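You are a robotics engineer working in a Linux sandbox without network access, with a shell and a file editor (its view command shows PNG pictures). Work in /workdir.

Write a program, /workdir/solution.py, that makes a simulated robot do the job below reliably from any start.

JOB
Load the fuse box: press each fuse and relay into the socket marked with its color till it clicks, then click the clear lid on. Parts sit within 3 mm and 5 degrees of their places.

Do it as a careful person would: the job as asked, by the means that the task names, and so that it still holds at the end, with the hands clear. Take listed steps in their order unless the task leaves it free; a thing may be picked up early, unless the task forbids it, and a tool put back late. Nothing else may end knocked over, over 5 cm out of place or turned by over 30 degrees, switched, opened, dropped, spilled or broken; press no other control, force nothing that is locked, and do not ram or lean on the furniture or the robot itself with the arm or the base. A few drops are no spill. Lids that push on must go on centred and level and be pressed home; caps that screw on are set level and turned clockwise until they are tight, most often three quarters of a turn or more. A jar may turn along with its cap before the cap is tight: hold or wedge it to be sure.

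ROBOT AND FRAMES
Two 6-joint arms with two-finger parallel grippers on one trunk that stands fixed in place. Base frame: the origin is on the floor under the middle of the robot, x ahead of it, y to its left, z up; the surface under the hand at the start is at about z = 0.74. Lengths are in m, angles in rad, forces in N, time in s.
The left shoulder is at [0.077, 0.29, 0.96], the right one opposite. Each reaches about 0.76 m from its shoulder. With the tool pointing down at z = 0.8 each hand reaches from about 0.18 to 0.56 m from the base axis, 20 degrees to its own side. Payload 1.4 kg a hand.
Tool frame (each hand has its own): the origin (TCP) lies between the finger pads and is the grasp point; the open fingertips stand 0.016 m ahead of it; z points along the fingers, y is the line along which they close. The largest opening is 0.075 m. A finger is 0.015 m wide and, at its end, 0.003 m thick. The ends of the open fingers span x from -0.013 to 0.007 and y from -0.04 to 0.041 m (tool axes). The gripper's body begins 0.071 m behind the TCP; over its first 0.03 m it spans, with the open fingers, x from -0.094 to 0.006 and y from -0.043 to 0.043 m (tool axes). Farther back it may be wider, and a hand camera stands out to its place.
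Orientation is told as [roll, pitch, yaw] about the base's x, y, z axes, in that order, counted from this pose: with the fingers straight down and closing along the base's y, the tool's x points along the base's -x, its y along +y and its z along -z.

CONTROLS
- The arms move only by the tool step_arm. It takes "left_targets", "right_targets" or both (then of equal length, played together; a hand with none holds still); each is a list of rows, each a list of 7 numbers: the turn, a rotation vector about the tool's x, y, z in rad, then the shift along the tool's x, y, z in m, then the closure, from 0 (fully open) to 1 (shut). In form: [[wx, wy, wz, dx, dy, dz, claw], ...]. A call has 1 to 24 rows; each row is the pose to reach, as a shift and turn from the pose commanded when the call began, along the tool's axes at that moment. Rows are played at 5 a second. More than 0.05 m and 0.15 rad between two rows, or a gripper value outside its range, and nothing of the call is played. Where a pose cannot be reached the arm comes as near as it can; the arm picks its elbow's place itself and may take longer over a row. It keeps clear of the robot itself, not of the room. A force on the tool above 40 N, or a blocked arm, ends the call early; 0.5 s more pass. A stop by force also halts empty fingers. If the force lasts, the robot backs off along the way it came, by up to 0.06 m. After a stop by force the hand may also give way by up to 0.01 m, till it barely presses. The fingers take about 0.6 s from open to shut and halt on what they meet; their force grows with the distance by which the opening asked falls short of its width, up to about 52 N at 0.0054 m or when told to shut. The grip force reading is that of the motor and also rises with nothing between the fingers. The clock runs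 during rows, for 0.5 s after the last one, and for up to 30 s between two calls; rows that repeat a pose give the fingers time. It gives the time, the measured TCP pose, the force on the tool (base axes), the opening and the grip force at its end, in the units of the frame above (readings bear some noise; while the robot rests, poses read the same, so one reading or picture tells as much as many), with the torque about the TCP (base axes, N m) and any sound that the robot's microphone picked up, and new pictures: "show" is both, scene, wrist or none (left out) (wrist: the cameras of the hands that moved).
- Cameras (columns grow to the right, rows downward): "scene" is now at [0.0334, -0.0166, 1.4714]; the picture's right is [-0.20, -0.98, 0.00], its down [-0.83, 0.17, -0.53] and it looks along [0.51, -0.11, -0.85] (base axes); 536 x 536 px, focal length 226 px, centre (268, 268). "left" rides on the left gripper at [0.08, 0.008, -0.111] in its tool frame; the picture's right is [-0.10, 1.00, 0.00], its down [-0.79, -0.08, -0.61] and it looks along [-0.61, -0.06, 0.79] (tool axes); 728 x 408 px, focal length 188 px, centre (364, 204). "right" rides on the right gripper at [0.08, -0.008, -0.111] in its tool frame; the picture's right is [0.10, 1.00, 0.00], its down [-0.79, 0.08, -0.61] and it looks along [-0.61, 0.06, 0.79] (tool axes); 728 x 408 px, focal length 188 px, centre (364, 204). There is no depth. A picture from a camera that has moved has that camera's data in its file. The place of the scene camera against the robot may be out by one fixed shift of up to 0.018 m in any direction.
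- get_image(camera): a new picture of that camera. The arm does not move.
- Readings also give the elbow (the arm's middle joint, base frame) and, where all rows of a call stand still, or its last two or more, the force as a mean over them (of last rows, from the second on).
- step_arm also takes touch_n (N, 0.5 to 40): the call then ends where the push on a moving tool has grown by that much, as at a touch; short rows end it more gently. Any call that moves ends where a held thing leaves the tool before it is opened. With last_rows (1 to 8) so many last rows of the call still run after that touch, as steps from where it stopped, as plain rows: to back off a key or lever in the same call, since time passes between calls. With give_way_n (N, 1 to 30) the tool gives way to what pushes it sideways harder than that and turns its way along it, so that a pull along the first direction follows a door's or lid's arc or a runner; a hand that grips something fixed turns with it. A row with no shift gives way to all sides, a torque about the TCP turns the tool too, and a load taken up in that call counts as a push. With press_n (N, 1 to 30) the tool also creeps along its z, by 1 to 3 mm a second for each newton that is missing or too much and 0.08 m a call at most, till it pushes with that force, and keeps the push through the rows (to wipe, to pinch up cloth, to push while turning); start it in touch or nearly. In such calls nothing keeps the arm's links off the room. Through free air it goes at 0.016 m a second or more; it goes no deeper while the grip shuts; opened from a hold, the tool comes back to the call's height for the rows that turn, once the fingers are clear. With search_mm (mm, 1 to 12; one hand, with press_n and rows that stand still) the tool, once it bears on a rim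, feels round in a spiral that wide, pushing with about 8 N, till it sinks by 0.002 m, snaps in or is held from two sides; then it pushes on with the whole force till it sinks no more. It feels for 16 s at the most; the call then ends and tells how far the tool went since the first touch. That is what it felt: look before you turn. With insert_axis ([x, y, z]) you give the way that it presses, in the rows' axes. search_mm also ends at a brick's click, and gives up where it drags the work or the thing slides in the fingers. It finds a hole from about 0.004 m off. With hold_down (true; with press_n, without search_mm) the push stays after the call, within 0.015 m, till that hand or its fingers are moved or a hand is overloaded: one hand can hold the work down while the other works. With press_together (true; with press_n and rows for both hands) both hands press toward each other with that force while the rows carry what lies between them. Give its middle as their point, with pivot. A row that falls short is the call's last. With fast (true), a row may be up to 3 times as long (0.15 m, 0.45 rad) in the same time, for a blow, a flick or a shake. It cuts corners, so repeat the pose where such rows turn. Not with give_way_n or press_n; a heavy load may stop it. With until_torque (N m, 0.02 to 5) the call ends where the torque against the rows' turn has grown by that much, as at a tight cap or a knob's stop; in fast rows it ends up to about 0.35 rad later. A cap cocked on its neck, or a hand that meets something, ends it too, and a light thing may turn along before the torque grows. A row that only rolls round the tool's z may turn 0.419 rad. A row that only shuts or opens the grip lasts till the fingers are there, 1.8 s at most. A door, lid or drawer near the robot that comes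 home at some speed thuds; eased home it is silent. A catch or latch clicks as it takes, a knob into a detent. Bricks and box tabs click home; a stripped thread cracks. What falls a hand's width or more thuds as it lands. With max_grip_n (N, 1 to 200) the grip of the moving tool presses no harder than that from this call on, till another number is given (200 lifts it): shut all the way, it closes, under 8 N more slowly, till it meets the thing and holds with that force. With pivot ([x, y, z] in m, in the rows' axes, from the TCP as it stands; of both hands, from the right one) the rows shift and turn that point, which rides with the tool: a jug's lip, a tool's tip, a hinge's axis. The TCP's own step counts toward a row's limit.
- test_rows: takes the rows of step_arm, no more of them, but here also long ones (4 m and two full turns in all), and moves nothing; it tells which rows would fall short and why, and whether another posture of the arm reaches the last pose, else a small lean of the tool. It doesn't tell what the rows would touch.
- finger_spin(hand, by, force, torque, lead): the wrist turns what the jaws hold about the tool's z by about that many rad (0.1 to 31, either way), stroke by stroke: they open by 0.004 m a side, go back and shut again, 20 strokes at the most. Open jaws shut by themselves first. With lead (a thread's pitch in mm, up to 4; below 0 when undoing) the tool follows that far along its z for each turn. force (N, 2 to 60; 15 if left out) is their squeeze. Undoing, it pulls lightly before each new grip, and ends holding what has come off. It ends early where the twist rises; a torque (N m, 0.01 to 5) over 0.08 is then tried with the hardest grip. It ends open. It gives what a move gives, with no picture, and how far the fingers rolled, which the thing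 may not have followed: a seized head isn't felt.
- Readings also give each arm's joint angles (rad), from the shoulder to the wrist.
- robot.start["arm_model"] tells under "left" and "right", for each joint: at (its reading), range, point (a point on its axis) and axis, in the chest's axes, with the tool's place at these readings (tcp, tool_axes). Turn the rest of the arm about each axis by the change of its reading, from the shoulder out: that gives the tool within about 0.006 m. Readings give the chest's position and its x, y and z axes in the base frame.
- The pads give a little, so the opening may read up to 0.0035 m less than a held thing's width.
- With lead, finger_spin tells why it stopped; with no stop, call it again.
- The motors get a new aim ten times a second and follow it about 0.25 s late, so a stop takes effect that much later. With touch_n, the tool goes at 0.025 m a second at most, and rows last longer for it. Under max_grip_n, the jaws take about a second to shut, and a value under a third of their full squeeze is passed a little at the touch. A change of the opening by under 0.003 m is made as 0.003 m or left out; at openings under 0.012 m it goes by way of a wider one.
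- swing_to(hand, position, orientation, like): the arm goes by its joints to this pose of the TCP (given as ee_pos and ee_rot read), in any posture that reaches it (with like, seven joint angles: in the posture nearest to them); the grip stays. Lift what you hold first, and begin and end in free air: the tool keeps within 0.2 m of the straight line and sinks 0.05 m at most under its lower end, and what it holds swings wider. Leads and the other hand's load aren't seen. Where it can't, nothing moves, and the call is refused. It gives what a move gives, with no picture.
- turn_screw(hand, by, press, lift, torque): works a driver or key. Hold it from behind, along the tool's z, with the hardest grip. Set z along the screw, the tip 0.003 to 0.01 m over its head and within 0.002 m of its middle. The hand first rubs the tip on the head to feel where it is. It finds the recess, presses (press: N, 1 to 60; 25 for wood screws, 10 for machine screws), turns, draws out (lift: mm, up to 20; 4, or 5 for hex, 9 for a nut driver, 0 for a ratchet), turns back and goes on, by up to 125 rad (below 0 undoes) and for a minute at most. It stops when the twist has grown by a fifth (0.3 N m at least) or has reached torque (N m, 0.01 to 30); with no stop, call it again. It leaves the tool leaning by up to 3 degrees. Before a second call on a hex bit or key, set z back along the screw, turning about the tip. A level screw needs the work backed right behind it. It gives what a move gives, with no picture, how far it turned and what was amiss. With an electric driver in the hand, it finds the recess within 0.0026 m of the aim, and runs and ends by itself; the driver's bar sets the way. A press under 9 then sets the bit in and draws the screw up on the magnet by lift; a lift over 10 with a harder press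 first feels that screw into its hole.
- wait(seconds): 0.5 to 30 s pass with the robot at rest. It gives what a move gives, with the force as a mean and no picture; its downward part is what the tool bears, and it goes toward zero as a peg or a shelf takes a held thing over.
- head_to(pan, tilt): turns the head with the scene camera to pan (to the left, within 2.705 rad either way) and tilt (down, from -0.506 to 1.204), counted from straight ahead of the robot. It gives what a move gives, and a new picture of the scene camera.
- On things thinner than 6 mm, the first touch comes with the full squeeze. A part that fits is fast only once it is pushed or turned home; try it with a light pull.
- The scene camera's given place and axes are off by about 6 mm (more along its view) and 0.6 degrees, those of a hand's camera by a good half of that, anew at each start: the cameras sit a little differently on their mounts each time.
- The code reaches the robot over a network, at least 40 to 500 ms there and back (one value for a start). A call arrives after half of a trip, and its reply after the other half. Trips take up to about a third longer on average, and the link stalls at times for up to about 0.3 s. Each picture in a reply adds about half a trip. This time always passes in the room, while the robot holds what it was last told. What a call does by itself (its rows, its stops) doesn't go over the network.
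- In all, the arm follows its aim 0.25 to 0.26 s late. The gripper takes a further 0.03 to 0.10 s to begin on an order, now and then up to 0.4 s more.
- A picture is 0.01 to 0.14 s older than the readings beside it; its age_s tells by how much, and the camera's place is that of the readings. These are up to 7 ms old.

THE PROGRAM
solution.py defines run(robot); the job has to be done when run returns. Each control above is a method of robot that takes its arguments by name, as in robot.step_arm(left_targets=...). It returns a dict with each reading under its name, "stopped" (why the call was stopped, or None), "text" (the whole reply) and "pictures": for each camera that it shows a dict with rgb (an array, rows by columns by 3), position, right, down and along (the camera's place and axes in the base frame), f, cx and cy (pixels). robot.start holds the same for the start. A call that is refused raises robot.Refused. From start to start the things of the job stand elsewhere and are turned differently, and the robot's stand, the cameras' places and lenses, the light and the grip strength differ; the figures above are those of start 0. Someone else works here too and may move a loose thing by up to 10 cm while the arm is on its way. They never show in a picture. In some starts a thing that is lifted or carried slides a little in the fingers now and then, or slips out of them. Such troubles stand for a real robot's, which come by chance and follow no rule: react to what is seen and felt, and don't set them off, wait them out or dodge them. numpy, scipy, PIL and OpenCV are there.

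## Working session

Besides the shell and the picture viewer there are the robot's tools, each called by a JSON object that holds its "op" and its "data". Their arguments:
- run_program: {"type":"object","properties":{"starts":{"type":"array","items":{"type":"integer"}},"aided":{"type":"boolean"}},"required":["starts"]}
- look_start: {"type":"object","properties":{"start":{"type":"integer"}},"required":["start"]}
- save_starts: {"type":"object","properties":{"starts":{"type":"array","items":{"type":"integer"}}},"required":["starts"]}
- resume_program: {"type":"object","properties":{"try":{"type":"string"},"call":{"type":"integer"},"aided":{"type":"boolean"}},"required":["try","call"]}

Start 0 reads:
t: 0.0
left_ee_pos: [0.3114, 0.1261, 0.9854]
left_ee_rot: [0.003, -0.013, -0.002]
left_force: [0.3, 0.7, 0.4]
left_ft_torque: [0.0, -0.03, 0.02]
left_width: 0.075
left_grip_force: 0.1
left_joint angles: [0.538, 0.264, 0.0, 1.501, 1.368, 1.58, 0.536]
left_elbow: [0.136, 0.2539, 1.2151]
right_ee_pos: [0.2915, -0.1624, 0.9851]
right_ee_rot: [0.017, -0.007, 0.0]
right_force: [0.1, -0.5, -0.1]
right_ft_torque: [0.0, -0.05, 0.02]
right_width: 0.075
right_grip_force: 0.0
right_joint angles: [0.456, 0.124, 0.0, 1.672, 1.332, 1.559, 0.456]
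right_elbow: [0.107, -0.2768, 1.222]
chest position: [0.0001, -0.0, 0.9601]
chest axes: [[1.0, -0.0002, 0.0], [0.0002, 1.0, 0.0], [0.0, 0.0, 1.0]]
head pan, tilt: [-0.206, 1.018]
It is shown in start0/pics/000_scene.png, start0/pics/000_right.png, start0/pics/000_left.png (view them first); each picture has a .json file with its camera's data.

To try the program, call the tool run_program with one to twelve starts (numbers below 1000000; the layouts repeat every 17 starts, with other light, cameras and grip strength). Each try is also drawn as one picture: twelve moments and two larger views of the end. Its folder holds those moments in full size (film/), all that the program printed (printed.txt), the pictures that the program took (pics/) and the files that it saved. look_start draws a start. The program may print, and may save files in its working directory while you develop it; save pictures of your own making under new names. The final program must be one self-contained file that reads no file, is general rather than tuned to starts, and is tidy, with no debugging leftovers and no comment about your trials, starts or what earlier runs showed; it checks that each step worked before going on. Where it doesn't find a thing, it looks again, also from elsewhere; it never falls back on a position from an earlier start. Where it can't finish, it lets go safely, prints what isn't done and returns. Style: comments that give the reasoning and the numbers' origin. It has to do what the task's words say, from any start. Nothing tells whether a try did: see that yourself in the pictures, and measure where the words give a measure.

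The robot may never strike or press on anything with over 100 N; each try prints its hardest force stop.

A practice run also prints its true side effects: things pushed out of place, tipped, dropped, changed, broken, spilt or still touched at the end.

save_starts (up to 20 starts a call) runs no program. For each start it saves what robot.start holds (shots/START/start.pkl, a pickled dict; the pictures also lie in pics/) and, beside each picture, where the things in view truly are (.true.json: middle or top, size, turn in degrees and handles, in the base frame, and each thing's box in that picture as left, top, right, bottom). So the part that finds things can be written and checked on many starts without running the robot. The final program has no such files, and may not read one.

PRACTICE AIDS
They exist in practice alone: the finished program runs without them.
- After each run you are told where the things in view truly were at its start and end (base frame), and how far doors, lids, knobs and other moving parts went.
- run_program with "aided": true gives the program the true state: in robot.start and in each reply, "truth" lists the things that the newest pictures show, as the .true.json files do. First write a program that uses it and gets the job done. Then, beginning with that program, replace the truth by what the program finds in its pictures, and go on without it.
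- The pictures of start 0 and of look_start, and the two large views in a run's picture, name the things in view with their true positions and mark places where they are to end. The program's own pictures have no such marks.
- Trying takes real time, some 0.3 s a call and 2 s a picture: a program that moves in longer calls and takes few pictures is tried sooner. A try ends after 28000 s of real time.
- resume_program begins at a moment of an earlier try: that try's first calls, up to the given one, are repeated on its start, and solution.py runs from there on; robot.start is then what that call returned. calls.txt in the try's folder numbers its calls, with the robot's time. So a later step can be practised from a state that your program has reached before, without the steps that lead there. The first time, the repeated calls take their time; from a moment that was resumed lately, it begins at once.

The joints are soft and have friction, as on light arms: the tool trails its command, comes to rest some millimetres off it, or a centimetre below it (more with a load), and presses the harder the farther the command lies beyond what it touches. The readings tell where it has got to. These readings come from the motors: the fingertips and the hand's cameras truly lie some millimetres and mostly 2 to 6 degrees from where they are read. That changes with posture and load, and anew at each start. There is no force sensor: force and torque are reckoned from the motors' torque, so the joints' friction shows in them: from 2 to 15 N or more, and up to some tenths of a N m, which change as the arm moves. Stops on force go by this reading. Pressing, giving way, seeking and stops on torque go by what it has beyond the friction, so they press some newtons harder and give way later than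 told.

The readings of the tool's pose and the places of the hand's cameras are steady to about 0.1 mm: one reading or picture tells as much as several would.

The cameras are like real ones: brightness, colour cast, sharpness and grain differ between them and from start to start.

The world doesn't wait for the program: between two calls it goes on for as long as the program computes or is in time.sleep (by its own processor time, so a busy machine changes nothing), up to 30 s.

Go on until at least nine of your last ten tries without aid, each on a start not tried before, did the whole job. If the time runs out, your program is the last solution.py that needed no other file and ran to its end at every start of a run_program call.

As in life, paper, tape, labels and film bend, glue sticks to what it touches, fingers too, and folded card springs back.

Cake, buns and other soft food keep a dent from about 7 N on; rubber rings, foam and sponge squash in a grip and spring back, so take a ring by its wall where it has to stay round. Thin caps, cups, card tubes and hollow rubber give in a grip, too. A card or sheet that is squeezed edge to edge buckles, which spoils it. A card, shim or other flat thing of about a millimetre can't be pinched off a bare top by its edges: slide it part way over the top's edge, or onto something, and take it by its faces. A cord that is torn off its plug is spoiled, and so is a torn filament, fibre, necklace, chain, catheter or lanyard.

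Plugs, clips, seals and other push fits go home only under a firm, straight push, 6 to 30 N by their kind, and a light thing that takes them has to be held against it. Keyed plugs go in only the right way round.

```bash
cd /workdir; ls -laR . | head -50; cat start0/pics/*.json; nproc; free -g; python3 -c "import cv2, scipy, numpy; print(cv2.__version__, scipy.__version__, numpy.__version__)"
```

```text
.:
total 16
drwxr-xr-x  4 agent agent 4096 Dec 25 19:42 .
drwxr-xr-x 22 root  root  4096 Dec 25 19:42 ..
drwxr-xr-x  2 agent agent 4096 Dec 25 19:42 pics
drwxr-xr-x  3 agent agent 4096 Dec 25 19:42 start0

./pics:
total 8
drwxr-xr-x 2 agent agent 4096 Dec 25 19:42 .
drwxr-xr-x 4 agent agent 4096 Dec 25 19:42 ..

./start0:
total 12
drwxr-xr-x 3 agent agent 4096 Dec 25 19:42 .
drwxr-xr-x 4 agent agent 4096 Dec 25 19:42 ..
drwxr-xr-x 2 agent agent 4096 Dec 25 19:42 pics

./start0/pics:
total 1348
drwxr-xr-x 2 agent agent   4096 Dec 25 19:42 .
drwxr-xr-x 3 agent agent   4096 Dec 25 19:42 ..
-rw-r--r-- 1 agent agent    193 Jan  1  1970 000_left.json
-rw-r--r-- 1 agent agent 431870 Jan  1  1970 000_left.png
-rw-r--r-- 1 agent agent    198 Jan  1  1970 000_right.json
-rw-r--r-- 1 agent agent 435961 Jan  1  1970 000_right.png
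-rw-r--r-- 1 agent agent    199 Jan  1  1970 000_scene.json
-rw-r--r-- 1 agent agent 483794 Jan  1  1970 000_scene.png
{"position": [0.23, 0.133, 1.0947], "right": [0.099, 0.9951, 0.0058], "down": [0.7804, -0.0813, 0.62], "along": [0.6173, -0.0569, -0.7847], "f": 188.5, "cx": 364.0, "cy": 204.0, "age_s": 0.105}{"position": [0.2101, -0.1731, 1.0951], "right": [-0.0979, 0.9951, 0.0171], "down": [0.7828, 0.0665, 0.6188], "along": [0.6145, 0.074, -0.7854], "f": 188.5, "cx": 364.0, "cy": 204.0, "age_s": 0.094}{"position": [0.0334, -0.0166, 1.4714], "right": [-0.2046, -0.9788, 0.0], "down": [-0.8325, 0.174, -0.5261], "along": [0.5149, -0.1077, -0.8505], "f": 226.1, "cx": 268.0, "cy": 268.0, "age_s": 0.109}2
               total        used        free      shared  buff/cache   available
Mem:               3           0           3           0           0           3
Swap:              0           0           0
4.12.0 1.16.1 2.3.5
```

View /workdir/start0/pics/000_scene.png

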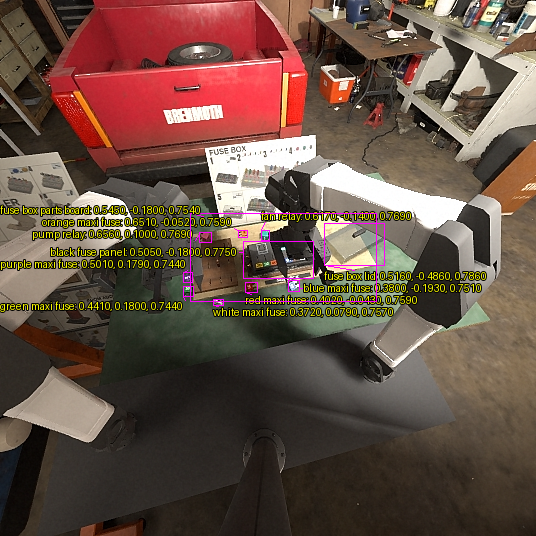

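View /workdir/start0/pics/000_right.png

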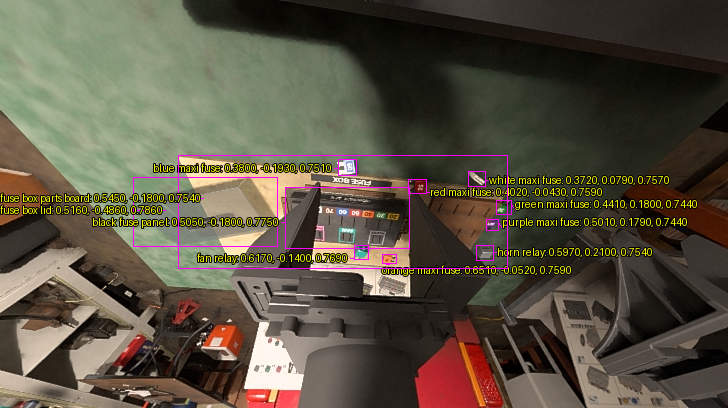

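View /workdir/start0/pics/000_left.png

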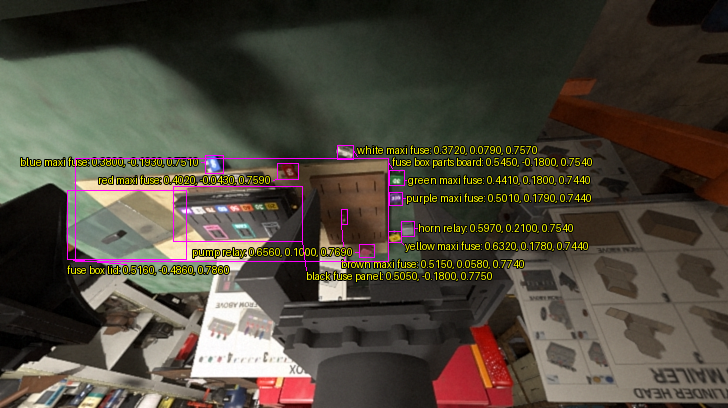

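{"op": "save_starts", "data": {"starts": [0,1,2,3,4,5,6,7,8,9,10,11,12,13,14,15,16]}}

```text
shots/0: start.pkl, pics/000_scene.true.json, pics/000_right.true.json, pics/000_left.true.json
shots/1: start.pkl, pics/000_scene.true.json, pics/000_right.true.json, pics/000_left.true.json
shots/2: start.pkl, pics/000_scene.true.json, pics/000_right.true.json, pics/000_left.true.json
shots/3: start.pkl, pics/000_scene.true.json, pics/000_right.true.json, pics/000_left.true.json
shots/4: start.pkl, pics/000_scene.true.json, pics/000_right.true.json, pics/000_left.true.json
shots/5: start.pkl, pics/000_scene.true.json, pics/000_right.true.json, pics/000_left.true.json
shots/6: start.pkl, pics/000_scene.true.json, pics/000_right.true.json, pics/000_left.true.json
shots/7: start.pkl, pics/000_scene.true.json, pics/000_right.true.json, pics/000_left.true.json
shots/8: start.pkl, pics/000_scene.true.json, pics/000_right.true.json, pics/000_left.true.json
shots/9: start.pkl, pics/000_scene.true.json, pics/000_right.true.json, pics/000_left.true.json
shots/10: start.pkl, pics/000_scene.true.json, pics/000_right.true.json, pics/000_left.true.json
shots/11: start.pkl, pics/000_scene.true.json, pics/000_right.true.json, pics/000_left.true.json
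shots/12: start.pkl, pics/000_scene.true.json, pics/000_right.true.json, pics/000_left.true.json
shots/13: start.pkl, pics/000_scene.true.json, pics/000_right.true.json, pics/000_left.true.json
shots/14: start.pkl, pics/000_scene.true.json, pics/000_right.true.json, pics/000_left.true.json
shots/15: start.pkl, pics/000_scene.true.json, pics/000_right.true.json, pics/000_left.true.json
shots/16: start.pkl, pics/000_scene.true.json, pics/000_right.true.json, pics/000_left.true.json
```

{"op": "look_start", "data": {"start": 1}}

```text
t: 0.0
left_ee_pos: [0.2879, 0.4256, 0.9818]
left_ee_rot: [0.014, 0.005, 0.004]
left_force: [0.2, -0.1, -0.3]
left_ft_torque: [0.02, -0.01, -0.02]
left_width: 0.0749
left_grip_force: 0.1
left_joint angles: [-0.424, 0.103, 0.0, 1.71, 1.328, 1.585, -0.421]
left_elbow: [0.1029, 0.3191, 1.2229]
right_ee_pos: [0.3195, -0.2309, 0.9854]
right_ee_rot: [0.014, -0.005, 0.0]
right_force: [-0.2, 0.1, 0.2]
right_ft_torque: [0.0, 0.02, -0.03]
right_width: 0.0749
right_grip_force: 0.0
right_joint angles: [0.216, 0.141, 0.0, 1.651, 1.34, 1.559, 0.218]
right_elbow: [0.1159, -0.2879, 1.2211]
chest position: [0.0, 0.0001, 0.9599]
chest axes: [[1.0, -0.0002, 0.0], [0.0002, 1.0, 0.0], [0.0, 0.0, 1.0]]
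head pan, tilt: [-0.281, 0.871]
pictures: runs/002_start1/pics/000_scene.png, runs/002_start1/pics/000_right.png, runs/002_start1/pics/000_left.png
```

```bash
cd /workdir; ls shots/0 shots/0/pics; cat shots/0/pics/000_scene.true.json; python3 -c "
import pickle
s=pickle.load(open('shots/0/start.pkl','rb'))
for k,v in s.items():
    if k=='pictures':
        for c,p in v.items(): print(c,{a:(b if a!='rgb' else b.shape) for a,b in p.items()})
    else: print(k,v)
"
```

```text
shots/0:
pics
start.pkl

shots/0/pics:
000_left.json
000_left.png
000_left.true.json
000_right.json
000_right.png
000_right.true.json
000_scene.json
000_scene.png
000_scene.true.json
{"time_s": 0.0, "things": [{"name": "yellow maxi fuse", "centre": [0.632, 0.178, 0.744], "size": [0.009, 0.029, 0.034], "yaw": -154.0, "tilt": 90, "foot_top_z": [0.74, 0.749]}, {"name": "green maxi fuse", "centre": [0.441, 0.18, 0.744], "size": [0.009, 0.029, 0.034], "yaw": 172.0, "tilt": 90, "foot_top_z": [0.74, 0.749], "box": [183, 286, 193, 296]}, {"name": "orange maxi fuse", "centre": [0.651, -0.052, 0.759], "size": [0.009, 0.029, 0.034], "yaw": 92.0, "tilt": 90, "foot_top_z": [0.755, 0.764], "box": [238, 230, 247, 237]}, {"name": "red maxi fuse", "centre": [0.402, -0.043, 0.759], "size": [0.009, 0.029, 0.034], "yaw": -167.0, "tilt": 90, "foot_top_z": [0.755, 0.764], "box": [245, 282, 257, 292]}, {"name": "blue maxi fuse", "centre": [0.38, -0.193, 0.751], "size": [0.009, 0.029, 0.034], "yaw": -164.0, "tilt": 90, "foot_top_z": [0.74, 0.763], "box": [288, 280, 299, 291]}, {"name": "brown maxi fuse", "centre": [0.515, 0.058, 0.774], "size": [0.009, 0.029, 0.034], "yaw": -90.0, "tilt": 0, "foot_top_z": [0.757, 0.791]}, {"name": "white maxi fuse", "centre": [0.372, 0.079, 0.757], "size": [0.009, 0.029, 0.034], "yaw": 154.0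, "tilt": 180, "foot_top_z": [0.74, 0.774], "box": [213, 299, 223, 305]}, {"name": "purple maxi fuse", "centre": [0.501, 0.179, 0.744], "size": [0.009, 0.029, 0.034], "yaw": 3.0, "tilt": 90, "foot_top_z": [0.74, 0.749], "box": [183, 272, 192, 282]}, {"name": "horn relay", "centre": [0.597, 0.21, 0.754], "size": [0.028, 0.028, 0.037], "yaw": 96.0, "tilt": 90, "foot_top_z": [0.74, 0.768]}, {"name": "fan relay", "centre": [0.617, -0.14, 0.769], "size": [0.028, 0.028, 0.037], "yaw": -25.0, "tilt": 90, "foot_top_z": [0.755, 0.783], "box": [261, 230, 269, 240]}, {"name": "pump relay", "centre": [0.656, 0.1, 0.769], "size": [0.028, 0.028, 0.037], "yaw": 68.0, "tilt": 90, "foot_top_z": [0.755, 0.783], "box": [199, 232, 211, 242]}, {"name": "fuse box lid", "centre": [0.516, -0.486, 0.786], "size": [0.242, 0.118, 0.062], "yaw": 109.0, "tilt": 0, "foot_top_z": [0.755, 0.817], "box": [324, 223, 384, 265]}, {"name": "black fuse panel", "centre": [0.505, -0.18, 0.775], "size": [0.28, 0.132, 0.04], "yaw": -90.0, "tilt": 0, "foot_top_z": [0.755, 0.795], "box": [243, 241, 313, 278]}, {"name": "fuse box parts board", "centre": [0.545, -0.18, 0.754], "size": [0.68, 0.3, 0.029], "yaw": -90.0, "tilt": 0, "foot_top_z": [0.74, 0.769], "box": [190, 213, 376, 301]}]}stopped None
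text t: 0.0
left_ee_pos: [0.3114, 0.1261, 0.9854]
left_ee_rot: [0.003, -0.013, -0.002]
left_force: [0.3, 0.7, 0.4]
left_ft_torque: [0.0, -0.03, 0.02]
left_width: 0.075
left_grip_force: 0.1
left_joint angles: [0.538, 0.264, 0.0, 1.501, 1.368, 1.58, 0.536]
left_elbow: [0.136, 0.2539, 1.2151]
right_ee_pos: [0.2915, -0.1624, 0.9851]
right_ee_rot: [0.017, -0.007, 0.0]
right_force: [0.1, -0.5, -0.1]
right_ft_torque: [0.0, -0.05, 0.02]
right_width: 0.075
right_grip_force: 0.0
right_joint angles: [0.456, 0.124, 0.0, 1.672, 1.332, 1.559, 0.456]
right_elbow: [0.107, -0.2768, 1.222]
chest position: [0.0001, -0.0, 0.9601]
chest axes: [[1.0, -0.0002, 0.0], [0.0002, 1.0, 0.0], [0.0, 0.0, 1.0]]
head pan, tilt: [-0.206, 1.018]
t 0.0
left_ee_pos [0.3114, 0.1261, 0.9854]
left_ee_rot [0.003, -0.013, -0.002]
left_force [0.3, 0.7, 0.4]
left_ft_torque [0.0, -0.03, 0.02]
left_width 0.075
left_grip_force 0.1
left_joint angles [0.538, 0.264, 0.0, 1.501, 1.368, 1.58, 0.536]
left_elbow [0.136, 0.2539, 1.2151]
right_ee_pos [0.2915, -0.1624, 0.9851]
right_ee_rot [0.017, -0.007, 0.0]
right_force [0.1, -0.5, -0.1]
right_ft_torque [0.0, -0.05, 0.02]
right_width 0.075
right_grip_force 0.0
right_joint angles [0.456, 0.124, 0.0, 1.672, 1.332, 1.559, 0.456]
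right_elbow [0.107, -0.2768, 1.222]
chest position [0.0001, -0.0, 0.9601]
chest axes [[1.0, -0.0002, 0.0], [0.0002, 1.0, 0.0], [0.0, 0.0, 1.0]]
head pan, tilt [-0.206, 1.018]
scene {'position': array([ 0.0334, -0.0166,  1.4714]), 'right': array([-0.2046, -0.9788,  0.    ]), 'down': array([-0.8325,  0.174 , -0.5261]), 'along': array([ 0.5149, -0.1077, -0.8505]), 'f': 226.1, 'cx': 268.0, 'cy': 268.0, 'age_s': 0.109, 'rgb': (536, 536, 3)}
right {'position': array([ 0.2101, -0.1731,  1.0951]), 'right': array([-0.0979,  0.9951,  0.0171]), 'down': array([0.7828, 0.0665, 0.6188]), 'along': array([ 0.6145,  0.074 , -0.7854]), 'f': 188.5, 'cx': 364.0, 'cy': 204.0, 'age_s': 0.094, 'rgb': (408, 728, 3)}
left {'position': array([0.23  , 0.133 , 1.0947]), 'right': array([0.099 , 0.9951, 0.0058]), 'down': array([ 0.7804, -0.0813,  0.62  ]), 'along': array([ 0.6173, -0.0569, -0.7847]), 'f': 188.5, 'cx': 364.0, 'cy': 204.0, 'age_s': 0.105, 'rgb': (408, 728, 3)}
arm_model {'left': {'at': [0.53721, 0.26424, 0.0, 1.50151, 1.36781, 1.58005, 0.53564], 'range': [[-2.58309, 3.01942], [-1.53589, 2.05949], [0.0, 0.0], [0.03491, 3.05433], [-1.53589, 1.53589], [0.03491, 3.10669], [-2.05949, 2.05949]], 'point': [[0.06, 0.3, -0.0409], [0.0772, 0.2897, 0.0], [0.0772, 0.2897, 0.0], [0.1364, 0.2545, 0.2548], [0.3529, 0.1255, 0.2662], [0.3874, 0.105, 0.1925], [0.3538, 0.1254, 0.1569]], 'axis': [[0.0, 0.0, -1.0], [0.5117, 0.8592, 0.0], [0.0, 0.0, 0.0], [0.5117, 0.8592, 0.0], [0.5117, 0.8592, 0.0], [0.8591, -0.5117, 0.0079], [-0.0115, -0.0039, 0.9999]], 'slides': [False, False, False, False, False, False, False], 'tcp': [0.3114, 0.126, 0.0254], 'tool_axes': [[-0.9999, 0.0014, -0.0115], [0.0014, 1.0, 0.0039], [0.0115, 0.0039, -0.9999]]}, 'right': {'at': [0.45605, 0.12305, 0.0, 1.67272, 1.33116, 1.55893, 0.45571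], 'range': [[-2.58309, 3.01942], [-1.53589, 2.05949], [0.0, 0.0], [0.03491, 3.05433], [-1.53589, 1.53589], [0.03491, 3.10669], [-2.05949, 2.05949]], 'point': [[0.06, -0.3, -0.0409], [0.0779, -0.2912, 0.0], [0.0779, -0.2912, 0.0], [0.107, -0.2769, 0.262], [0.3335, -0.1658, 0.2658], [0.3699, -0.148, 0.1924], [0.3347, -0.1648, 0.1565]], 'axis': [[0.0, 0.0, 1.0], [-0.4404, 0.8978, 0.0], [0.0, 0.0, 0.0], [-0.4404, 0.8978, 0.0], [-0.4404, 0.8978, 0.0], [-0.8977, -0.4404, -0.0146], [0.0078, 0.0171, -0.9998]], 'slides': [False, False, False, False, False, False, False], 'tcp': [0.2918, -0.1625, 0.0252], 'tool_axes': [[-1.0, -0.0003, -0.0078], [-0.0005, 0.9999, 0.0171], [0.0078, 0.0171, -0.9998]]}}
```

View /workdir/runs/002_start1/pics/000_scene.png

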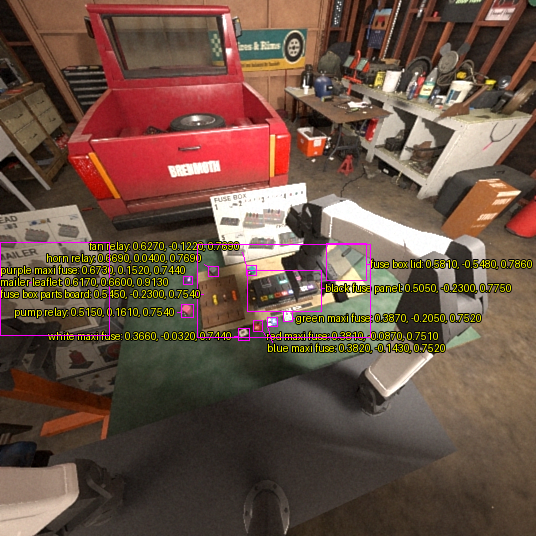

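```bash
cd /workdir; python3 -c "
import json
for s in range(17):
    d={}
    for c in ['scene','left','right']:
        for t in json.load(open(f'shots/{s}/pics/000_{c}.true.json'))['things']:
            d[t['name']]=t
    print('---',s)
    for n,t in d.items():
        print('  %-22s'%n,t['centre'],t['size'] if 'maxi' not in n else '', 'yaw',t['yaw'],'tilt',t['tilt'],t['foot_top_z'], {k:v for k,v in t.items() if k not in ('name','centre','size','yaw','tilt','foot_top_z','box')} or '')
"
```

```text
--- 0
  yellow maxi fuse       [0.632, 0.178, 0.744]  yaw -154.0 tilt 90 [0.74, 0.749] 
  green maxi fuse        [0.441, 0.18, 0.744]  yaw 172.0 tilt 90 [0.74, 0.749] 
  orange maxi fuse       [0.651, -0.052, 0.759]  yaw 92.0 tilt 90 [0.755, 0.764] 
  red maxi fuse          [0.402, -0.043, 0.759]  yaw -167.0 tilt 90 [0.755, 0.764] 
  blue maxi fuse         [0.38, -0.193, 0.751]  yaw -164.0 tilt 90 [0.74, 0.763] 
  brown maxi fuse        [0.515, 0.058, 0.774]  yaw -90.0 tilt 0 [0.757, 0.791] 
  white maxi fuse        [0.372, 0.079, 0.757]  yaw 154.0 tilt 180 [0.74, 0.774] 
  purple maxi fuse       [0.501, 0.179, 0.744]  yaw 3.0 tilt 90 [0.74, 0.749] 
  horn relay             [0.597, 0.21, 0.754] [0.028, 0.028, 0.037] yaw 96.0 tilt 90 [0.74, 0.768] 
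  fan relay              [0.617, -0.14, 0.769] [0.028, 0.028, 0.037] yaw -25.0 tilt 90 [0.755, 0.783] 
  pump relay             [0.656, 0.1, 0.769] [0.028, 0.028, 0.037] yaw 68.0 tilt 90 [0.755, 0.783] 
  fuse box lid           [0.516, -0.486, 0.786] [0.242, 0.118, 0.062] yaw 109.0 tilt 0 [0.755, 0.817] 
  black fuse panel       [0.505, -0.18, 0.775] [0.28, 0.132, 0.04] yaw -90.0 tilt 0 [0.755, 0.795] 
  fuse box parts board   [0.545, -0.18, 0.754] [0.68, 0.3, 0.029] yaw -90.0 tilt 0 [0.74, 0.769] 
--- 1
  yellow maxi fuse       [0.515, 0.045, 0.774]  yaw -90.0 tilt 0 [0.757, 0.791] 
  green maxi fuse        [0.387, -0.205, 0.752]  yaw 179.0 tilt 118 [0.74, 0.764] 
  orange maxi fuse       [0.515, -0.029, 0.774]  yaw -90.0 tilt 0 [0.757, 0.791] 
  red maxi fuse          [0.381, -0.087, 0.751]  yaw 150.0 tilt 116 [0.74, 0.763] 
  blue maxi fuse         [0.382, -0.143, 0.752]  yaw 180.0 tilt 90 [0.74, 0.764] 
  brown maxi fuse        [0.515, 0.008, 0.774]  yaw -90.0 tilt 0 [0.757, 0.791] 
  white maxi fuse        [0.366, -0.032, 0.744]  yaw -168.0 tilt 90 [0.74, 0.749] 
  purple maxi fuse       [0.673, 0.152, 0.744]  yaw 96.0 tilt 90 [0.74, 0.749] 
  horn relay             [0.669, 0.04, 0.769] [0.028, 0.028, 0.037] yaw 129.0 tilt 90 [0.755, 0.783] 
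  fan relay              [0.627, -0.122, 0.769] [0.028, 0.028, 0.037] yaw 121.0 tilt 90 [0.755, 0.783] 
  pump relay             [0.515, 0.161, 0.754] [0.028, 0.028, 0.037] yaw 50.0 tilt 90 [0.74, 0.768] 
  fuse box lid           [0.581, -0.548, 0.786] [0.242, 0.118, 0.062] yaw 117.0 tilt 0 [0.755, 0.817] 
  black fuse panel       [0.505, -0.23, 0.775] [0.28, 0.132, 0.04] yaw -90.0 tilt 0 [0.755, 0.795] 
  fuse box parts board   [0.545, -0.23, 0.754] [0.68, 0.3, 0.029] yaw -90.0 tilt 0 [0.74, 0.769] 
  mailer leaflet         [0.617, 0.66, 0.913] [0.42, 0.193, 0.265] yaw -90.0 tilt 0 [0.78, 1.045] 
--- 2
  yellow maxi fuse       [0.515, 0.195, 0.774]  yaw -90.0 tilt 0 [0.757, 0.791] 
  green maxi fuse        [0.341, 0.139, 0.744]  yaw -11.0 tilt 90 [0.74, 0.749] 
  orange maxi fuse       [0.658, -0.079, 0.759]  yaw -97.0 tilt 90 [0.755, 0.764] 
  red maxi fuse          [0.365, 0.129, 0.749]  yaw 179.0 tilt 90 [0.74, 0.758] 
  blue maxi fuse         [0.394, -0.059, 0.759]  yaw -168.0 tilt 90 [0.755, 0.764] 
  brown maxi fuse        [0.515, 0.158, 0.774]  yaw -90.0 tilt 0 [0.757, 0.791] 
  white maxi fuse        [0.38, 0.035, 0.752]  yaw 159.0 tilt 90 [0.74, 0.763] 
  purple maxi fuse       [0.521, 0.284, 0.744]  yaw 140.0 tilt 90 [0.74, 0.749] 
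  horn relay             [0.69, 0.226, 0.769] [0.028, 0.028, 0.037] yaw -7.0 tilt 90 [0.755, 0.783] 
  fan relay              [0.602, 0.041, 0.769] [0.028, 0.028, 0.037] yaw 23.0 tilt 90 [0.755, 0.783] 
  pump relay             [0.676, 0.168, 0.769] [0.028, 0.028, 0.037] yaw -54.0 tilt 90 [0.755, 0.783] 
  fuse box lid           [0.519, -0.433, 0.785] [0.242, 0.118, 0.062] yaw -114.0 tilt 6 [0.74, 0.83] 
  black fuse panel       [0.505, -0.08, 0.775] [0.28, 0.132, 0.04] yaw -90.0 tilt 0 [0.755, 0.795] 
  fuse box parts board   [0.545, -0.08, 0.754] [0.68, 0.3, 0.029] yaw -90.0 tilt 0 [0.74, 0.769] 
--- 3
  yellow maxi fuse       [0.558, 0.23, 0.744]  yaw 72.0 tilt 90 [0.74, 0.749] 
  green maxi fuse        [0.365, -0.044, 0.744]  yaw 22.0 tilt 90 [0.74, 0.749] 
  orange maxi fuse       [0.622, -0.088, 0.759]  yaw -136.0 tilt 90 [0.755, 0.764] 
  red maxi fuse          [0.365, 0.061, 0.744]  yaw 65.0 tilt 90 [0.74, 0.749] 
  blue maxi fuse         [0.407, -0.097, 0.759]  yaw -173.0 tilt 90 [0.755, 0.764] 
  brown maxi fuse        [0.515, 0.108, 0.774]  yaw -90.0 tilt 0 [0.757, 0.791] 
  white maxi fuse        [0.376, 0.127, 0.744]  yaw 31.0 tilt 90 [0.74, 0.749] 
  purple maxi fuse       [0.515, 0.182, 0.774]  yaw -90.0 tilt 0 [0.757, 0.791] 
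  horn relay             [0.597, 0.126, 0.776] [0.028, 0.028, 0.037] yaw -90.0 tilt 0 [0.758, 0.795] 
  fan relay              [0.659, 0.034, 0.769] [0.028, 0.028, 0.037] yaw 94.0 tilt 90 [0.755, 0.783] 
  pump relay             [0.653, 0.192, 0.769] [0.028, 0.028, 0.037] yaw 93.0 tilt 90 [0.755, 0.783] 
  fuse box lid           [0.502, -0.439, 0.786] [0.242, 0.118, 0.062] yaw -26.0 tilt 0 [0.755, 0.817] 
  black fuse panel       [0.505, -0.13, 0.775] [0.28, 0.132, 0.04] yaw -90.0 tilt 0 [0.755, 0.795] 
  fuse box parts board   [0.545, -0.13, 0.754] [0.68, 0.3, 0.029] yaw -90.0 tilt 0 [0.74, 0.769] 
--- 4
  yellow maxi fuse       [0.515, 0.095, 0.774]  yaw -90.0 tilt 0 [0.757, 0.791] 
  green maxi fuse        [0.405, -0.067, 0.759]  yaw -151.0 tilt 90 [0.755, 0.764] 
  orange maxi fuse       [0.627, -0.228, 0.759]  yaw 64.0 tilt 90 [0.755, 0.764] 
  red maxi fuse          [0.405, -0.131, 0.759]  yaw 145.0 tilt 90 [0.755, 0.764] 
  blue maxi fuse         [0.399, 0.008, 0.759]  yaw -168.0 tilt 90 [0.755, 0.764] 
  brown maxi fuse        [0.513, 0.177, 0.744]  yaw -15.0 tilt 90 [0.74, 0.749] 
  white maxi fuse        [0.361, 0.065, 0.744]  yaw -112.0 tilt 90 [0.74, 0.749] 
  purple maxi fuse       [0.515, 0.132, 0.774]  yaw -90.0 tilt 0 [0.757, 0.791] 
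  horn relay             [0.753, 0.122, 0.758] [0.028, 0.028, 0.037] yaw -5.0 tilt 180 [0.74, 0.777] 
  fan relay              [0.67, 0.044, 0.769] [0.028, 0.028, 0.037] yaw 2.0 tilt 90 [0.755, 0.783] 
  pump relay             [0.65, 0.085, 0.769] [0.028, 0.028, 0.037] yaw -8.0 tilt 90 [0.755, 0.783] 
  fuse box lid           [0.524, -0.476, 0.786] [0.242, 0.118, 0.062] yaw 54.0 tilt 0 [0.755, 0.817] 
  black fuse panel       [0.505, -0.18, 0.775] [0.28, 0.132, 0.04] yaw -90.0 tilt 0 [0.755, 0.795] 
  fuse box parts board   [0.545, -0.18, 0.754] [0.68, 0.3, 0.029] yaw -90.0 tilt 0 [0.74, 0.769] 
  mailer leaflet         [0.617, 0.71, 0.913] [0.42, 0.193, 0.265] yaw -90.0 tilt 0 [0.78, 1.045] 
--- 5
  yellow maxi fuse       [0.639, 0.176, 0.744]  yaw -6.0 tilt 90 [0.74, 0.749] 
  green maxi fuse        [0.412, -0.12, 0.761]  yaw 180.0 tilt 94 [0.755, 0.767] 
  red maxi fuse          [0.411, 0.186, 0.744]  yaw 110.0 tilt 90 [0.74, 0.749] 
  blue maxi fuse         [0.405, -0.065, 0.759]  yaw 99.0 tilt 90 [0.755, 0.764] 
  brown maxi fuse        [0.515, 0.058, 0.774]  yaw -90.0 tilt 0 [0.757, 0.791] 
  white maxi fuse        [0.364, -0.032, 0.744]  yaw 81.0 tilt 90 [0.74, 0.749] 
  purple maxi fuse       [0.515, 0.132, 0.774]  yaw -90.0 tilt 0 [0.757, 0.791] 
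  horn relay             [0.743, 0.078, 0.758] [0.028, 0.028, 0.037] yaw 9.0 tilt 180 [0.74, 0.777] 
  fan relay              [0.639, -0.05, 0.769] [0.028, 0.028, 0.037] yaw 6.0 tilt 90 [0.755, 0.783] 
  pump relay             [0.548, 0.199, 0.754] [0.028, 0.028, 0.037] yaw 66.0 tilt 90 [0.74, 0.768] 
  fuse box lid           [0.5, -0.526, 0.785] [0.242, 0.118, 0.062] yaw 114.0 tilt 6 [0.74, 0.831] 
  black fuse panel       [0.505, -0.18, 0.775] [0.28, 0.132, 0.04] yaw -90.0 tilt 0 [0.755, 0.795] 
  fuse box parts board   [0.545, -0.18, 0.754] [0.68, 0.3, 0.029] yaw -90.0 tilt 0 [0.74, 0.769] 
--- 6
  yellow maxi fuse       [0.515, 0.095, 0.774]  yaw -90.0 tilt 0 [0.757, 0.791] 
  green maxi fuse        [0.375, -0.035, 0.744]  yaw 93.0 tilt 90 [0.74, 0.749] 
  orange maxi fuse       [0.655, -0.223, 0.759]  yaw 40.0 tilt 90 [0.755, 0.764] 
  red maxi fuse          [0.478, 0.189, 0.744]  yaw 126.0 tilt 90 [0.74, 0.749] 
  blue maxi fuse         [0.378, -0.005, 0.745]  yaw 104.0 tilt 93 [0.74, 0.751] 
  brown maxi fuse        [0.651, 0.181, 0.744]  yaw 67.0 tilt 90 [0.74, 0.749] 
  white maxi fuse        [0.366, -0.147, 0.744]  yaw -9.0 tilt 90 [0.74, 0.749] 
  purple maxi fuse       [0.529, 0.179, 0.744]  yaw -31.0 tilt 90 [0.74, 0.749] 
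  horn relay             [0.617, 0.218, 0.754] [0.028, 0.028, 0.037] yaw 75.0 tilt 90 [0.74, 0.768] 
  fan relay              [0.621, -0.144, 0.769] [0.028, 0.028, 0.037] yaw 179.0 tilt 90 [0.755, 0.783] 
  pump relay             [0.656, 0.094, 0.769] [0.028, 0.028, 0.037] yaw -149.0 tilt 90 [0.755, 0.783] 
  fuse box lid           [0.53, -0.5, 0.786] [0.242, 0.118, 0.062] yaw 158.0 tilt 0 [0.755, 0.817] 
  black fuse panel       [0.505, -0.18, 0.775] [0.28, 0.132, 0.04] yaw -90.0 tilt 0 [0.755, 0.795] 
  fuse box parts board   [0.545, -0.18, 0.754] [0.68, 0.3, 0.029] yaw -90.0 tilt 0 [0.74, 0.769] 
--- 7
  yellow maxi fuse       [0.515, 0.095, 0.774]  yaw -90.0 tilt 0 [0.757, 0.791] 
  green maxi fuse        [0.398, -0.091, 0.759]  yaw -169.0 tilt 90 [0.755, 0.764] 
  orange maxi fuse       [0.622, -0.118, 0.759]  yaw 7.0 tilt 90 [0.755, 0.764] 
  red maxi fuse          [0.374, -0.06, 0.744]  yaw 93.0 tilt 90 [0.74, 0.749] 
  blue maxi fuse         [0.363, -0.026, 0.744]  yaw -166.0 tilt 90 [0.74, 0.749] 
  brown maxi fuse        [0.515, 0.058, 0.774]  yaw -90.0 tilt 0 [0.757, 0.791] 
  white maxi fuse        [0.372, 0.057, 0.744]  yaw 121.0 tilt 90 [0.74, 0.749] 
  purple maxi fuse       [0.608, 0.18, 0.744]  yaw 134.0 tilt 90 [0.74, 0.749] 
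  horn relay             [0.677, 0.138, 0.769] [0.028, 0.028, 0.037] yaw -86.0 tilt 90 [0.755, 0.783] 
  fan relay              [0.649, -0.237, 0.769] [0.028, 0.028, 0.037] yaw -135.0 tilt 90 [0.755, 0.783] 
  pump relay             [0.663, 0.073, 0.769] [0.028, 0.028, 0.037] yaw 153.0 tilt 90 [0.755, 0.783] 
  fuse box lid           [0.542, -0.507, 0.786] [0.242, 0.118, 0.062] yaw -95.0 tilt 0 [0.755, 0.817] 
  black fuse panel       [0.505, -0.18, 0.775] [0.28, 0.132, 0.04] yaw -90.0 tilt 0 [0.755, 0.795] 
  fuse box parts board   [0.545, -0.18, 0.754] [0.68, 0.3, 0.029] yaw -90.0 tilt 0 [0.74, 0.769] 
  mailer leaflet         [0.617, 0.71, 0.913] [0.42, 0.193, 0.265] yaw -90.0 tilt 0 [0.78, 1.045] 
--- 8
  yellow maxi fuse       [0.662, 0.109, 0.759]  yaw 104.0 tilt 90 [0.755, 0.764] 
  green maxi fuse        [0.368, -0.04, 0.744]  yaw 119.0 tilt 90 [0.74, 0.749] 
  orange maxi fuse       [0.65, -0.094, 0.759]  yaw -98.0 tilt 90 [0.755, 0.764] 
  red maxi fuse          [0.445, 0.132, 0.774]  yaw -90.0 tilt 0 [0.757, 0.791] 
  blue maxi fuse         [0.404, -0.04, 0.759]  yaw -163.0 tilt 90 [0.755, 0.764] 
  brown maxi fuse        [0.674, 0.069, 0.759]  yaw -116.0 tilt 90 [0.755, 0.764] 
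  white maxi fuse        [0.417, 0.177, 0.744]  yaw -15.0 tilt 90 [0.74, 0.749] 
  purple maxi fuse       [0.488, 0.184, 0.744]  yaw 59.0 tilt 90 [0.74, 0.749] 
  horn relay             [0.545, 0.203, 0.754] [0.028, 0.028, 0.037] yaw 104.0 tilt 90 [0.74, 0.768] 
  fan relay              [0.655, -0.283, 0.769] [0.028, 0.028, 0.037] yaw 119.0 tilt 90 [0.755, 0.783] 
  pump relay             [0.58, 0.207, 0.758] [0.028, 0.028, 0.037] yaw -163.0 tilt 180 [0.74, 0.777] 
  fuse box lid           [0.485, -0.51, 0.78] [0.242, 0.118, 0.062] yaw 155.0 tilt 9 [0.74, 0.819] 
  black fuse panel       [0.505, -0.18, 0.775] [0.28, 0.132, 0.04] yaw -90.0 tilt 0 [0.755, 0.795] 
  fuse box parts board   [0.545, -0.18, 0.754] [0.68, 0.3, 0.029] yaw -90.0 tilt 0 [0.74, 0.769] 
--- 9
  yellow maxi fuse       [0.515, 0.195, 0.774]  yaw -90.0 tilt 0 [0.757, 0.791] 
  green maxi fuse        [0.369, -0.026, 0.744]  yaw -110.0 tilt 90 [0.74, 0.749] 
  orange maxi fuse       [0.627, 0.045, 0.759]  yaw -49.0 tilt 90 [0.755, 0.764] 
  red maxi fuse          [0.359, 0.113, 0.744]  yaw -7.0 tilt 90 [0.74, 0.749] 
  blue maxi fuse         [0.376, 0.171, 0.744]  yaw -58.0 tilt 90 [0.74, 0.749] 
  brown maxi fuse        [0.651, 0.207, 0.759]  yaw 9.0 tilt 90 [0.755, 0.764] 
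  white maxi fuse        [0.397, 0.064, 0.759]  yaw -165.0 tilt 90 [0.755, 0.764] 
  horn relay             [0.647, 0.151, 0.769] [0.028, 0.028, 0.037] yaw -100.0 tilt 90 [0.755, 0.783] 
  fan relay              [0.597, 0.12, 0.776] [0.028, 0.028, 0.037] yaw -90.0 tilt 0 [0.758, 0.795] 
  pump relay             [0.523, 0.31, 0.754] [0.028, 0.028, 0.037] yaw 82.0 tilt 90 [0.74, 0.768] 
  fuse box lid           [0.497, -0.365, 0.786] [0.242, 0.118, 0.062] yaw 79.0 tilt 0 [0.755, 0.817] 
  black fuse panel       [0.505, -0.08, 0.775] [0.28, 0.132, 0.04] yaw -90.0 tilt 0 [0.755, 0.795] 
  fuse box parts board   [0.545, -0.08, 0.754] [0.68, 0.3, 0.029] yaw -90.0 tilt 0 [0.74, 0.769] 
--- 10
  yellow maxi fuse       [0.545, 0.23, 0.744]  yaw -55.0 tilt 90 [0.74, 0.749] 
  green maxi fuse        [0.378, -0.008, 0.744]  yaw 81.0 tilt 90 [0.74, 0.749] 
  orange maxi fuse       [0.671, 0.053, 0.759]  yaw -178.0 tilt 90 [0.755, 0.764] 
  red maxi fuse          [0.366, 0.026, 0.744]  yaw 178.0 tilt 90 [0.74, 0.749] 
  blue maxi fuse         [0.367, 0.122, 0.744]  yaw -102.0 tilt 90 [0.74, 0.749] 
  brown maxi fuse        [0.648, 0.155, 0.759]  yaw -176.0 tilt 90 [0.755, 0.764] 
  white maxi fuse        [0.403, -0.048, 0.759]  yaw -168.0 tilt 90 [0.755, 0.764] 
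  purple maxi fuse       [0.515, 0.182, 0.774]  yaw -90.0 tilt 0 [0.757, 0.791] 
  horn relay             [0.685, 0.158, 0.769] [0.028, 0.028, 0.037] yaw -14.0 tilt 90 [0.755, 0.783] 
  fan relay              [0.617, -0.062, 0.769] [0.028, 0.028, 0.037] yaw 70.0 tilt 90 [0.755, 0.783] 
  pump relay             [0.633, 0.249, 0.754] [0.028, 0.028, 0.037] yaw 86.0 tilt 90 [0.74, 0.768] 
  fuse box lid           [0.509, -0.439, 0.786] [0.242, 0.118, 0.062] yaw -90.0 tilt 0 [0.755, 0.817] 
  black fuse panel       [0.505, -0.13, 0.775] [0.28, 0.132, 0.04] yaw -90.0 tilt 0 [0.755, 0.795] 
  fuse box parts board   [0.545, -0.13, 0.754] [0.68, 0.3, 0.029] yaw -90.0 tilt 0 [0.74, 0.769] 
--- 11
  yellow maxi fuse       [0.515, 0.145, 0.774]  yaw -90.0 tilt 0 [0.757, 0.791] 
  green maxi fuse        [0.346, 0.077, 0.744]  yaw 101.0 tilt 90 [0.74, 0.749] 
  orange maxi fuse       [0.597, -0.084, 0.761]  yaw 14.0 tilt 95 [0.755, 0.767] 
  red maxi fuse          [0.401, -0.084, 0.759]  yaw -157.0 tilt 90 [0.755, 0.764] 
  blue maxi fuse         [0.395, 0.083, 0.759]  yaw 170.0 tilt 90 [0.755, 0.764] 
  brown maxi fuse        [0.663, 0.125, 0.759]  yaw -91.0 tilt 90 [0.755, 0.764] 
  white maxi fuse        [0.379, 0.02, 0.744]  yaw -64.0 tilt 90 [0.74, 0.749] 
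  purple maxi fuse       [0.533, 0.226, 0.744]  yaw -110.0 tilt 90 [0.74, 0.749] 
  horn relay             [0.597, 0.126, 0.776] [0.028, 0.028, 0.037] yaw -90.0 tilt 0 [0.758, 0.795] 
  fan relay              [0.649, -0.043, 0.769] [0.028, 0.028, 0.037] yaw -124.0 tilt 90 [0.755, 0.783] 
  pump relay             [0.667, 0.191, 0.769] [0.028, 0.028, 0.037] yaw -40.0 tilt 90 [0.755, 0.783] 
  fuse box lid           [0.522, -0.447, 0.786] [0.242, 0.118, 0.062] yaw -125.0 tilt 0 [0.755, 0.817] 
  black fuse panel       [0.505, -0.13, 0.775] [0.28, 0.132, 0.04] yaw -90.0 tilt 0 [0.755, 0.795] 
  fuse box parts board   [0.545, -0.13, 0.754] [0.68, 0.3, 0.029] yaw -90.0 tilt 0 [0.74, 0.769] 
--- 12
  yellow maxi fuse       [0.515, 0.095, 0.774]  yaw -90.0 tilt 0 [0.757, 0.791] 
  green maxi fuse        [0.367, 0.049, 0.744]  yaw -38.0 tilt 90 [0.74, 0.749] 
  orange maxi fuse       [0.602, -0.199, 0.759]  yaw 86.0 tilt 90 [0.755, 0.764] 
  red maxi fuse          [0.369, -0.054, 0.744]  yaw 104.0 tilt 90 [0.74, 0.749] 
  blue maxi fuse         [0.375, -0.107, 0.744]  yaw -96.0 tilt 90 [0.74, 0.749] 
  brown maxi fuse        [0.526, 0.188, 0.744]  yaw 151.0 tilt 90 [0.74, 0.749] 
  white maxi fuse        [0.448, 0.178, 0.744]  yaw -85.0 tilt 90 [0.74, 0.749] 
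  purple maxi fuse       [0.515, 0.132, 0.774]  yaw -90.0 tilt 0 [0.757, 0.791] 
  horn relay             [0.729, 0.136, 0.754] [0.028, 0.028, 0.037] yaw 26.0 tilt 90 [0.74, 0.768] 
  fan relay              [0.64, -0.226, 0.769] [0.028, 0.028, 0.037] yaw 169.0 tilt 90 [0.755, 0.783] 
  pump relay             [0.597, 0.132, 0.776] [0.028, 0.028, 0.037] yaw -90.0 tilt 0 [0.758, 0.795] 
  fuse box lid           [0.515, -0.526, 0.784] [0.242, 0.118, 0.062] yaw -19.0 tilt 9 [0.74, 0.828] 
  black fuse panel       [0.505, -0.18, 0.775] [0.28, 0.132, 0.04] yaw -90.0 tilt 0 [0.755, 0.795] 
  fuse box parts board   [0.545, -0.18, 0.754] [0.68, 0.3, 0.029] yaw -90.0 tilt 0 [0.74, 0.769] 
  mailer leaflet         [0.617, 0.71, 0.913] [0.42, 0.193, 0.265] yaw -90.0 tilt 0 [0.78, 1.045] 
--- 13
  yellow maxi fuse       [0.515, 0.095, 0.774]  yaw -90.0 tilt 0 [0.757, 0.791] 
  green maxi fuse        [0.383, 0.095, 0.751]  yaw 171.0 tilt 114 [0.74, 0.762] 
  orange maxi fuse       [0.564, -0.019, 0.759]  yaw 6.0 tilt 90 [0.755, 0.764] 
  red maxi fuse          [0.444, 0.178, 0.744]  yaw -53.0 tilt 90 [0.74, 0.749] 
  blue maxi fuse         [0.376, -0.101, 0.744]  yaw 15.0 tilt 90 [0.74, 0.749] 
  brown maxi fuse        [0.538, 0.175, 0.744]  yaw 99.0 tilt 90 [0.74, 0.749] 
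  white maxi fuse        [0.385, -0.058, 0.751]  yaw -178.0 tilt 116 [0.74, 0.763] 
  purple maxi fuse       [0.515, 0.132, 0.774]  yaw -90.0 tilt 0 [0.757, 0.791] 
  horn relay             [0.655, 0.094, 0.769] [0.028, 0.028, 0.037] yaw 168.0 tilt 90 [0.755, 0.783] 
  fan relay              [0.65, -0.04, 0.769] [0.028, 0.028, 0.037] yaw 177.0 tilt 90 [0.755, 0.783] 
  pump relay             [0.618, 0.186, 0.754] [0.028, 0.028, 0.037] yaw -176.0 tilt 90 [0.74, 0.768] 
  fuse box lid           [0.523, -0.492, 0.786] [0.242, 0.118, 0.062] yaw -2.0 tilt 0 [0.755, 0.817] 
  black fuse panel       [0.505, -0.18, 0.775] [0.28, 0.132, 0.04] yaw -90.0 tilt 0 [0.755, 0.795] 
  fuse box parts board   [0.545, -0.18, 0.754] [0.68, 0.3, 0.029] yaw -90.0 tilt 0 [0.74, 0.769] 
--- 14
  yellow maxi fuse       [0.554, 0.276, 0.751]  yaw 117.0 tilt 113 [0.74, 0.762] 
  green maxi fuse        [0.397, 0.172, 0.759]  yaw 176.0 tilt 90 [0.755, 0.764] 
  orange maxi fuse       [0.673, -0.077, 0.759]  yaw 114.0 tilt 90 [0.755, 0.764] 
  red maxi fuse          [0.403, 0.259, 0.759]  yaw 124.0 tilt 90 [0.755, 0.764] 
  blue maxi fuse         [0.469, 0.269, 0.752]  yaw 87.0 tilt 117 [0.74, 0.764] 
  brown maxi fuse        [0.649, 0.272, 0.752]  yaw 68.0 tilt 117 [0.74, 0.763] 
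  white maxi fuse        [0.379, -0.012, 0.744]  yaw -154.0 tilt 90 [0.74, 0.749] 
  purple maxi fuse       [0.515, 0.232, 0.774]  yaw -90.0 tilt 0 [0.757, 0.791] 
  horn relay             [0.597, 0.176, 0.776] [0.028, 0.028, 0.037] yaw -90.0 tilt 0 [0.758, 0.795] 
  fan relay              [0.613, 0.073, 0.769] [0.028, 0.028, 0.037] yaw 147.0 tilt 90 [0.755, 0.783] 
  pump relay             [0.67, 0.199, 0.769] [0.028, 0.028, 0.037] yaw -114.0 tilt 90 [0.755, 0.783] 
  fuse box lid           [0.512, -0.368, 0.786] [0.242, 0.118, 0.062] yaw 84.0 tilt 0 [0.755, 0.817] 
  black fuse panel       [0.505, -0.08, 0.775] [0.28, 0.132, 0.04] yaw -90.0 tilt 0 [0.755, 0.795] 
  fuse box parts board   [0.545, -0.08, 0.754] [0.68, 0.3, 0.029] yaw -90.0 tilt 0 [0.74, 0.769] 
--- 15
  yellow maxi fuse       [0.515, 0.095, 0.774]  yaw -90.0 tilt 0 [0.757, 0.791] 
  green maxi fuse        [0.403, -0.069, 0.759]  yaw -166.0 tilt 90 [0.755, 0.764] 
  orange maxi fuse       [0.61, -0.042, 0.759]  yaw 118.0 tilt 90 [0.755, 0.764] 
  red maxi fuse          [0.371, 0.056, 0.744]  yaw 174.0 tilt 90 [0.74, 0.749] 
  blue maxi fuse         [0.38, -0.117, 0.751]  yaw 157.0 tilt 114 [0.74, 0.762] 
  brown maxi fuse        [0.663, 0.103, 0.759]  yaw 12.0 tilt 90 [0.755, 0.764] 
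  white maxi fuse        [0.42, 0.174, 0.752]  yaw 104.0 tilt 90 [0.74, 0.763] 
  purple maxi fuse       [0.515, 0.132, 0.774]  yaw -90.0 tilt 0 [0.757, 0.791] 
  horn relay             [0.511, 0.197, 0.754] [0.028, 0.028, 0.037] yaw 107.0 tilt 90 [0.74, 0.768] 
  fan relay              [0.668, -0.03, 0.769] [0.028, 0.028, 0.037] yaw 178.0 tilt 90 [0.755, 0.783] 
  pump relay             [0.662, 0.154, 0.769] [0.028, 0.028, 0.037] yaw 111.0 tilt 90 [0.755, 0.783] 
  fuse box lid           [0.571, -0.518, 0.786] [0.242, 0.118, 0.062] yaw -77.0 tilt 0 [0.755, 0.817] 
  black fuse panel       [0.505, -0.18, 0.775] [0.28, 0.132, 0.04] yaw -90.0 tilt 0 [0.755, 0.795] 
  fuse box parts board   [0.545, -0.18, 0.754] [0.68, 0.3, 0.029] yaw -90.0 tilt 0 [0.74, 0.769] 
  mailer leaflet         [0.617, 0.71, 0.913] [0.42, 0.193, 0.265] yaw -90.0 tilt 0 [0.78, 1.045] 
--- 16
  yellow maxi fuse       [0.523, 0.173, 0.751]  yaw 110.0 tilt 115 [0.74, 0.763] 
  green maxi fuse        [0.394, 0.07, 0.759]  yaw -176.0 tilt 90 [0.755, 0.764] 
  orange maxi fuse       [0.623, -0.205, 0.759]  yaw -53.0 tilt 90 [0.755, 0.764] 
  red maxi fuse          [0.377, -0.115, 0.744]  yaw 29.0 tilt 90 [0.74, 0.749] 
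  blue maxi fuse         [0.401, -0.258, 0.759]  yaw -180.0 tilt 90 [0.755, 0.764] 
  brown maxi fuse        [0.641, 0.18, 0.744]  yaw 129.0 tilt 90 [0.74, 0.749] 
  white maxi fuse        [0.354, 0.069, 0.744]  yaw 8.0 tilt 90 [0.74, 0.749] 
  purple maxi fuse       [0.568, 0.19, 0.744]  yaw -171.0 tilt 90 [0.74, 0.749] 
  horn relay             [0.73, 0.091, 0.754] [0.028, 0.028, 0.037] yaw -5.0 tilt 90 [0.74, 0.768] 
  fan relay              [0.625, -0.251, 0.769] [0.028, 0.028, 0.037] yaw -99.0 tilt 90 [0.755, 0.783] 
  pump relay             [0.597, 0.132, 0.776] [0.028, 0.028, 0.037] yaw -90.0 tilt 0 [0.758, 0.795] 
  fuse box lid           [0.552, -0.536, 0.785] [0.242, 0.118, 0.062] yaw -68.0 tilt 6 [0.74, 0.829] 
  black fuse panel       [0.505, -0.18, 0.775] [0.28, 0.132, 0.04] yaw -90.0 tilt 0 [0.755, 0.795] 
  fuse box parts board   [0.545, -0.18, 0.754] [0.68, 0.3, 0.029] yaw -90.0 tilt 0 [0.74, 0.769] 
  mailer leaflet         [0.617, 0.71, 0.913] [0.42, 0.193, 0.265] yaw -90.0 tilt 0 [0.78, 1.045] 
```

```bash
cd /workdir; mkdir -p v; python3 -c "
import cv2, numpy as np
a=cv2.imread('shots/0/pics/000_scene.png')[130:330,160:400]
a=cv2.resize(a,None,fx=5,fy=5,interpolation=cv2.INTER_CUBIC)
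cv2.imwrite('v/a.png',a)
a=cv2.imread('shots/0/pics/000_left.png')[130:400,50:450]
a=cv2.resize(a[::-1,::-1],None,fx=3.5,fy=3.5,interpolation=cv2.INTER_CUBIC)
cv2.imwrite('v/b.png',a)
"
```

```text
(no output)
```

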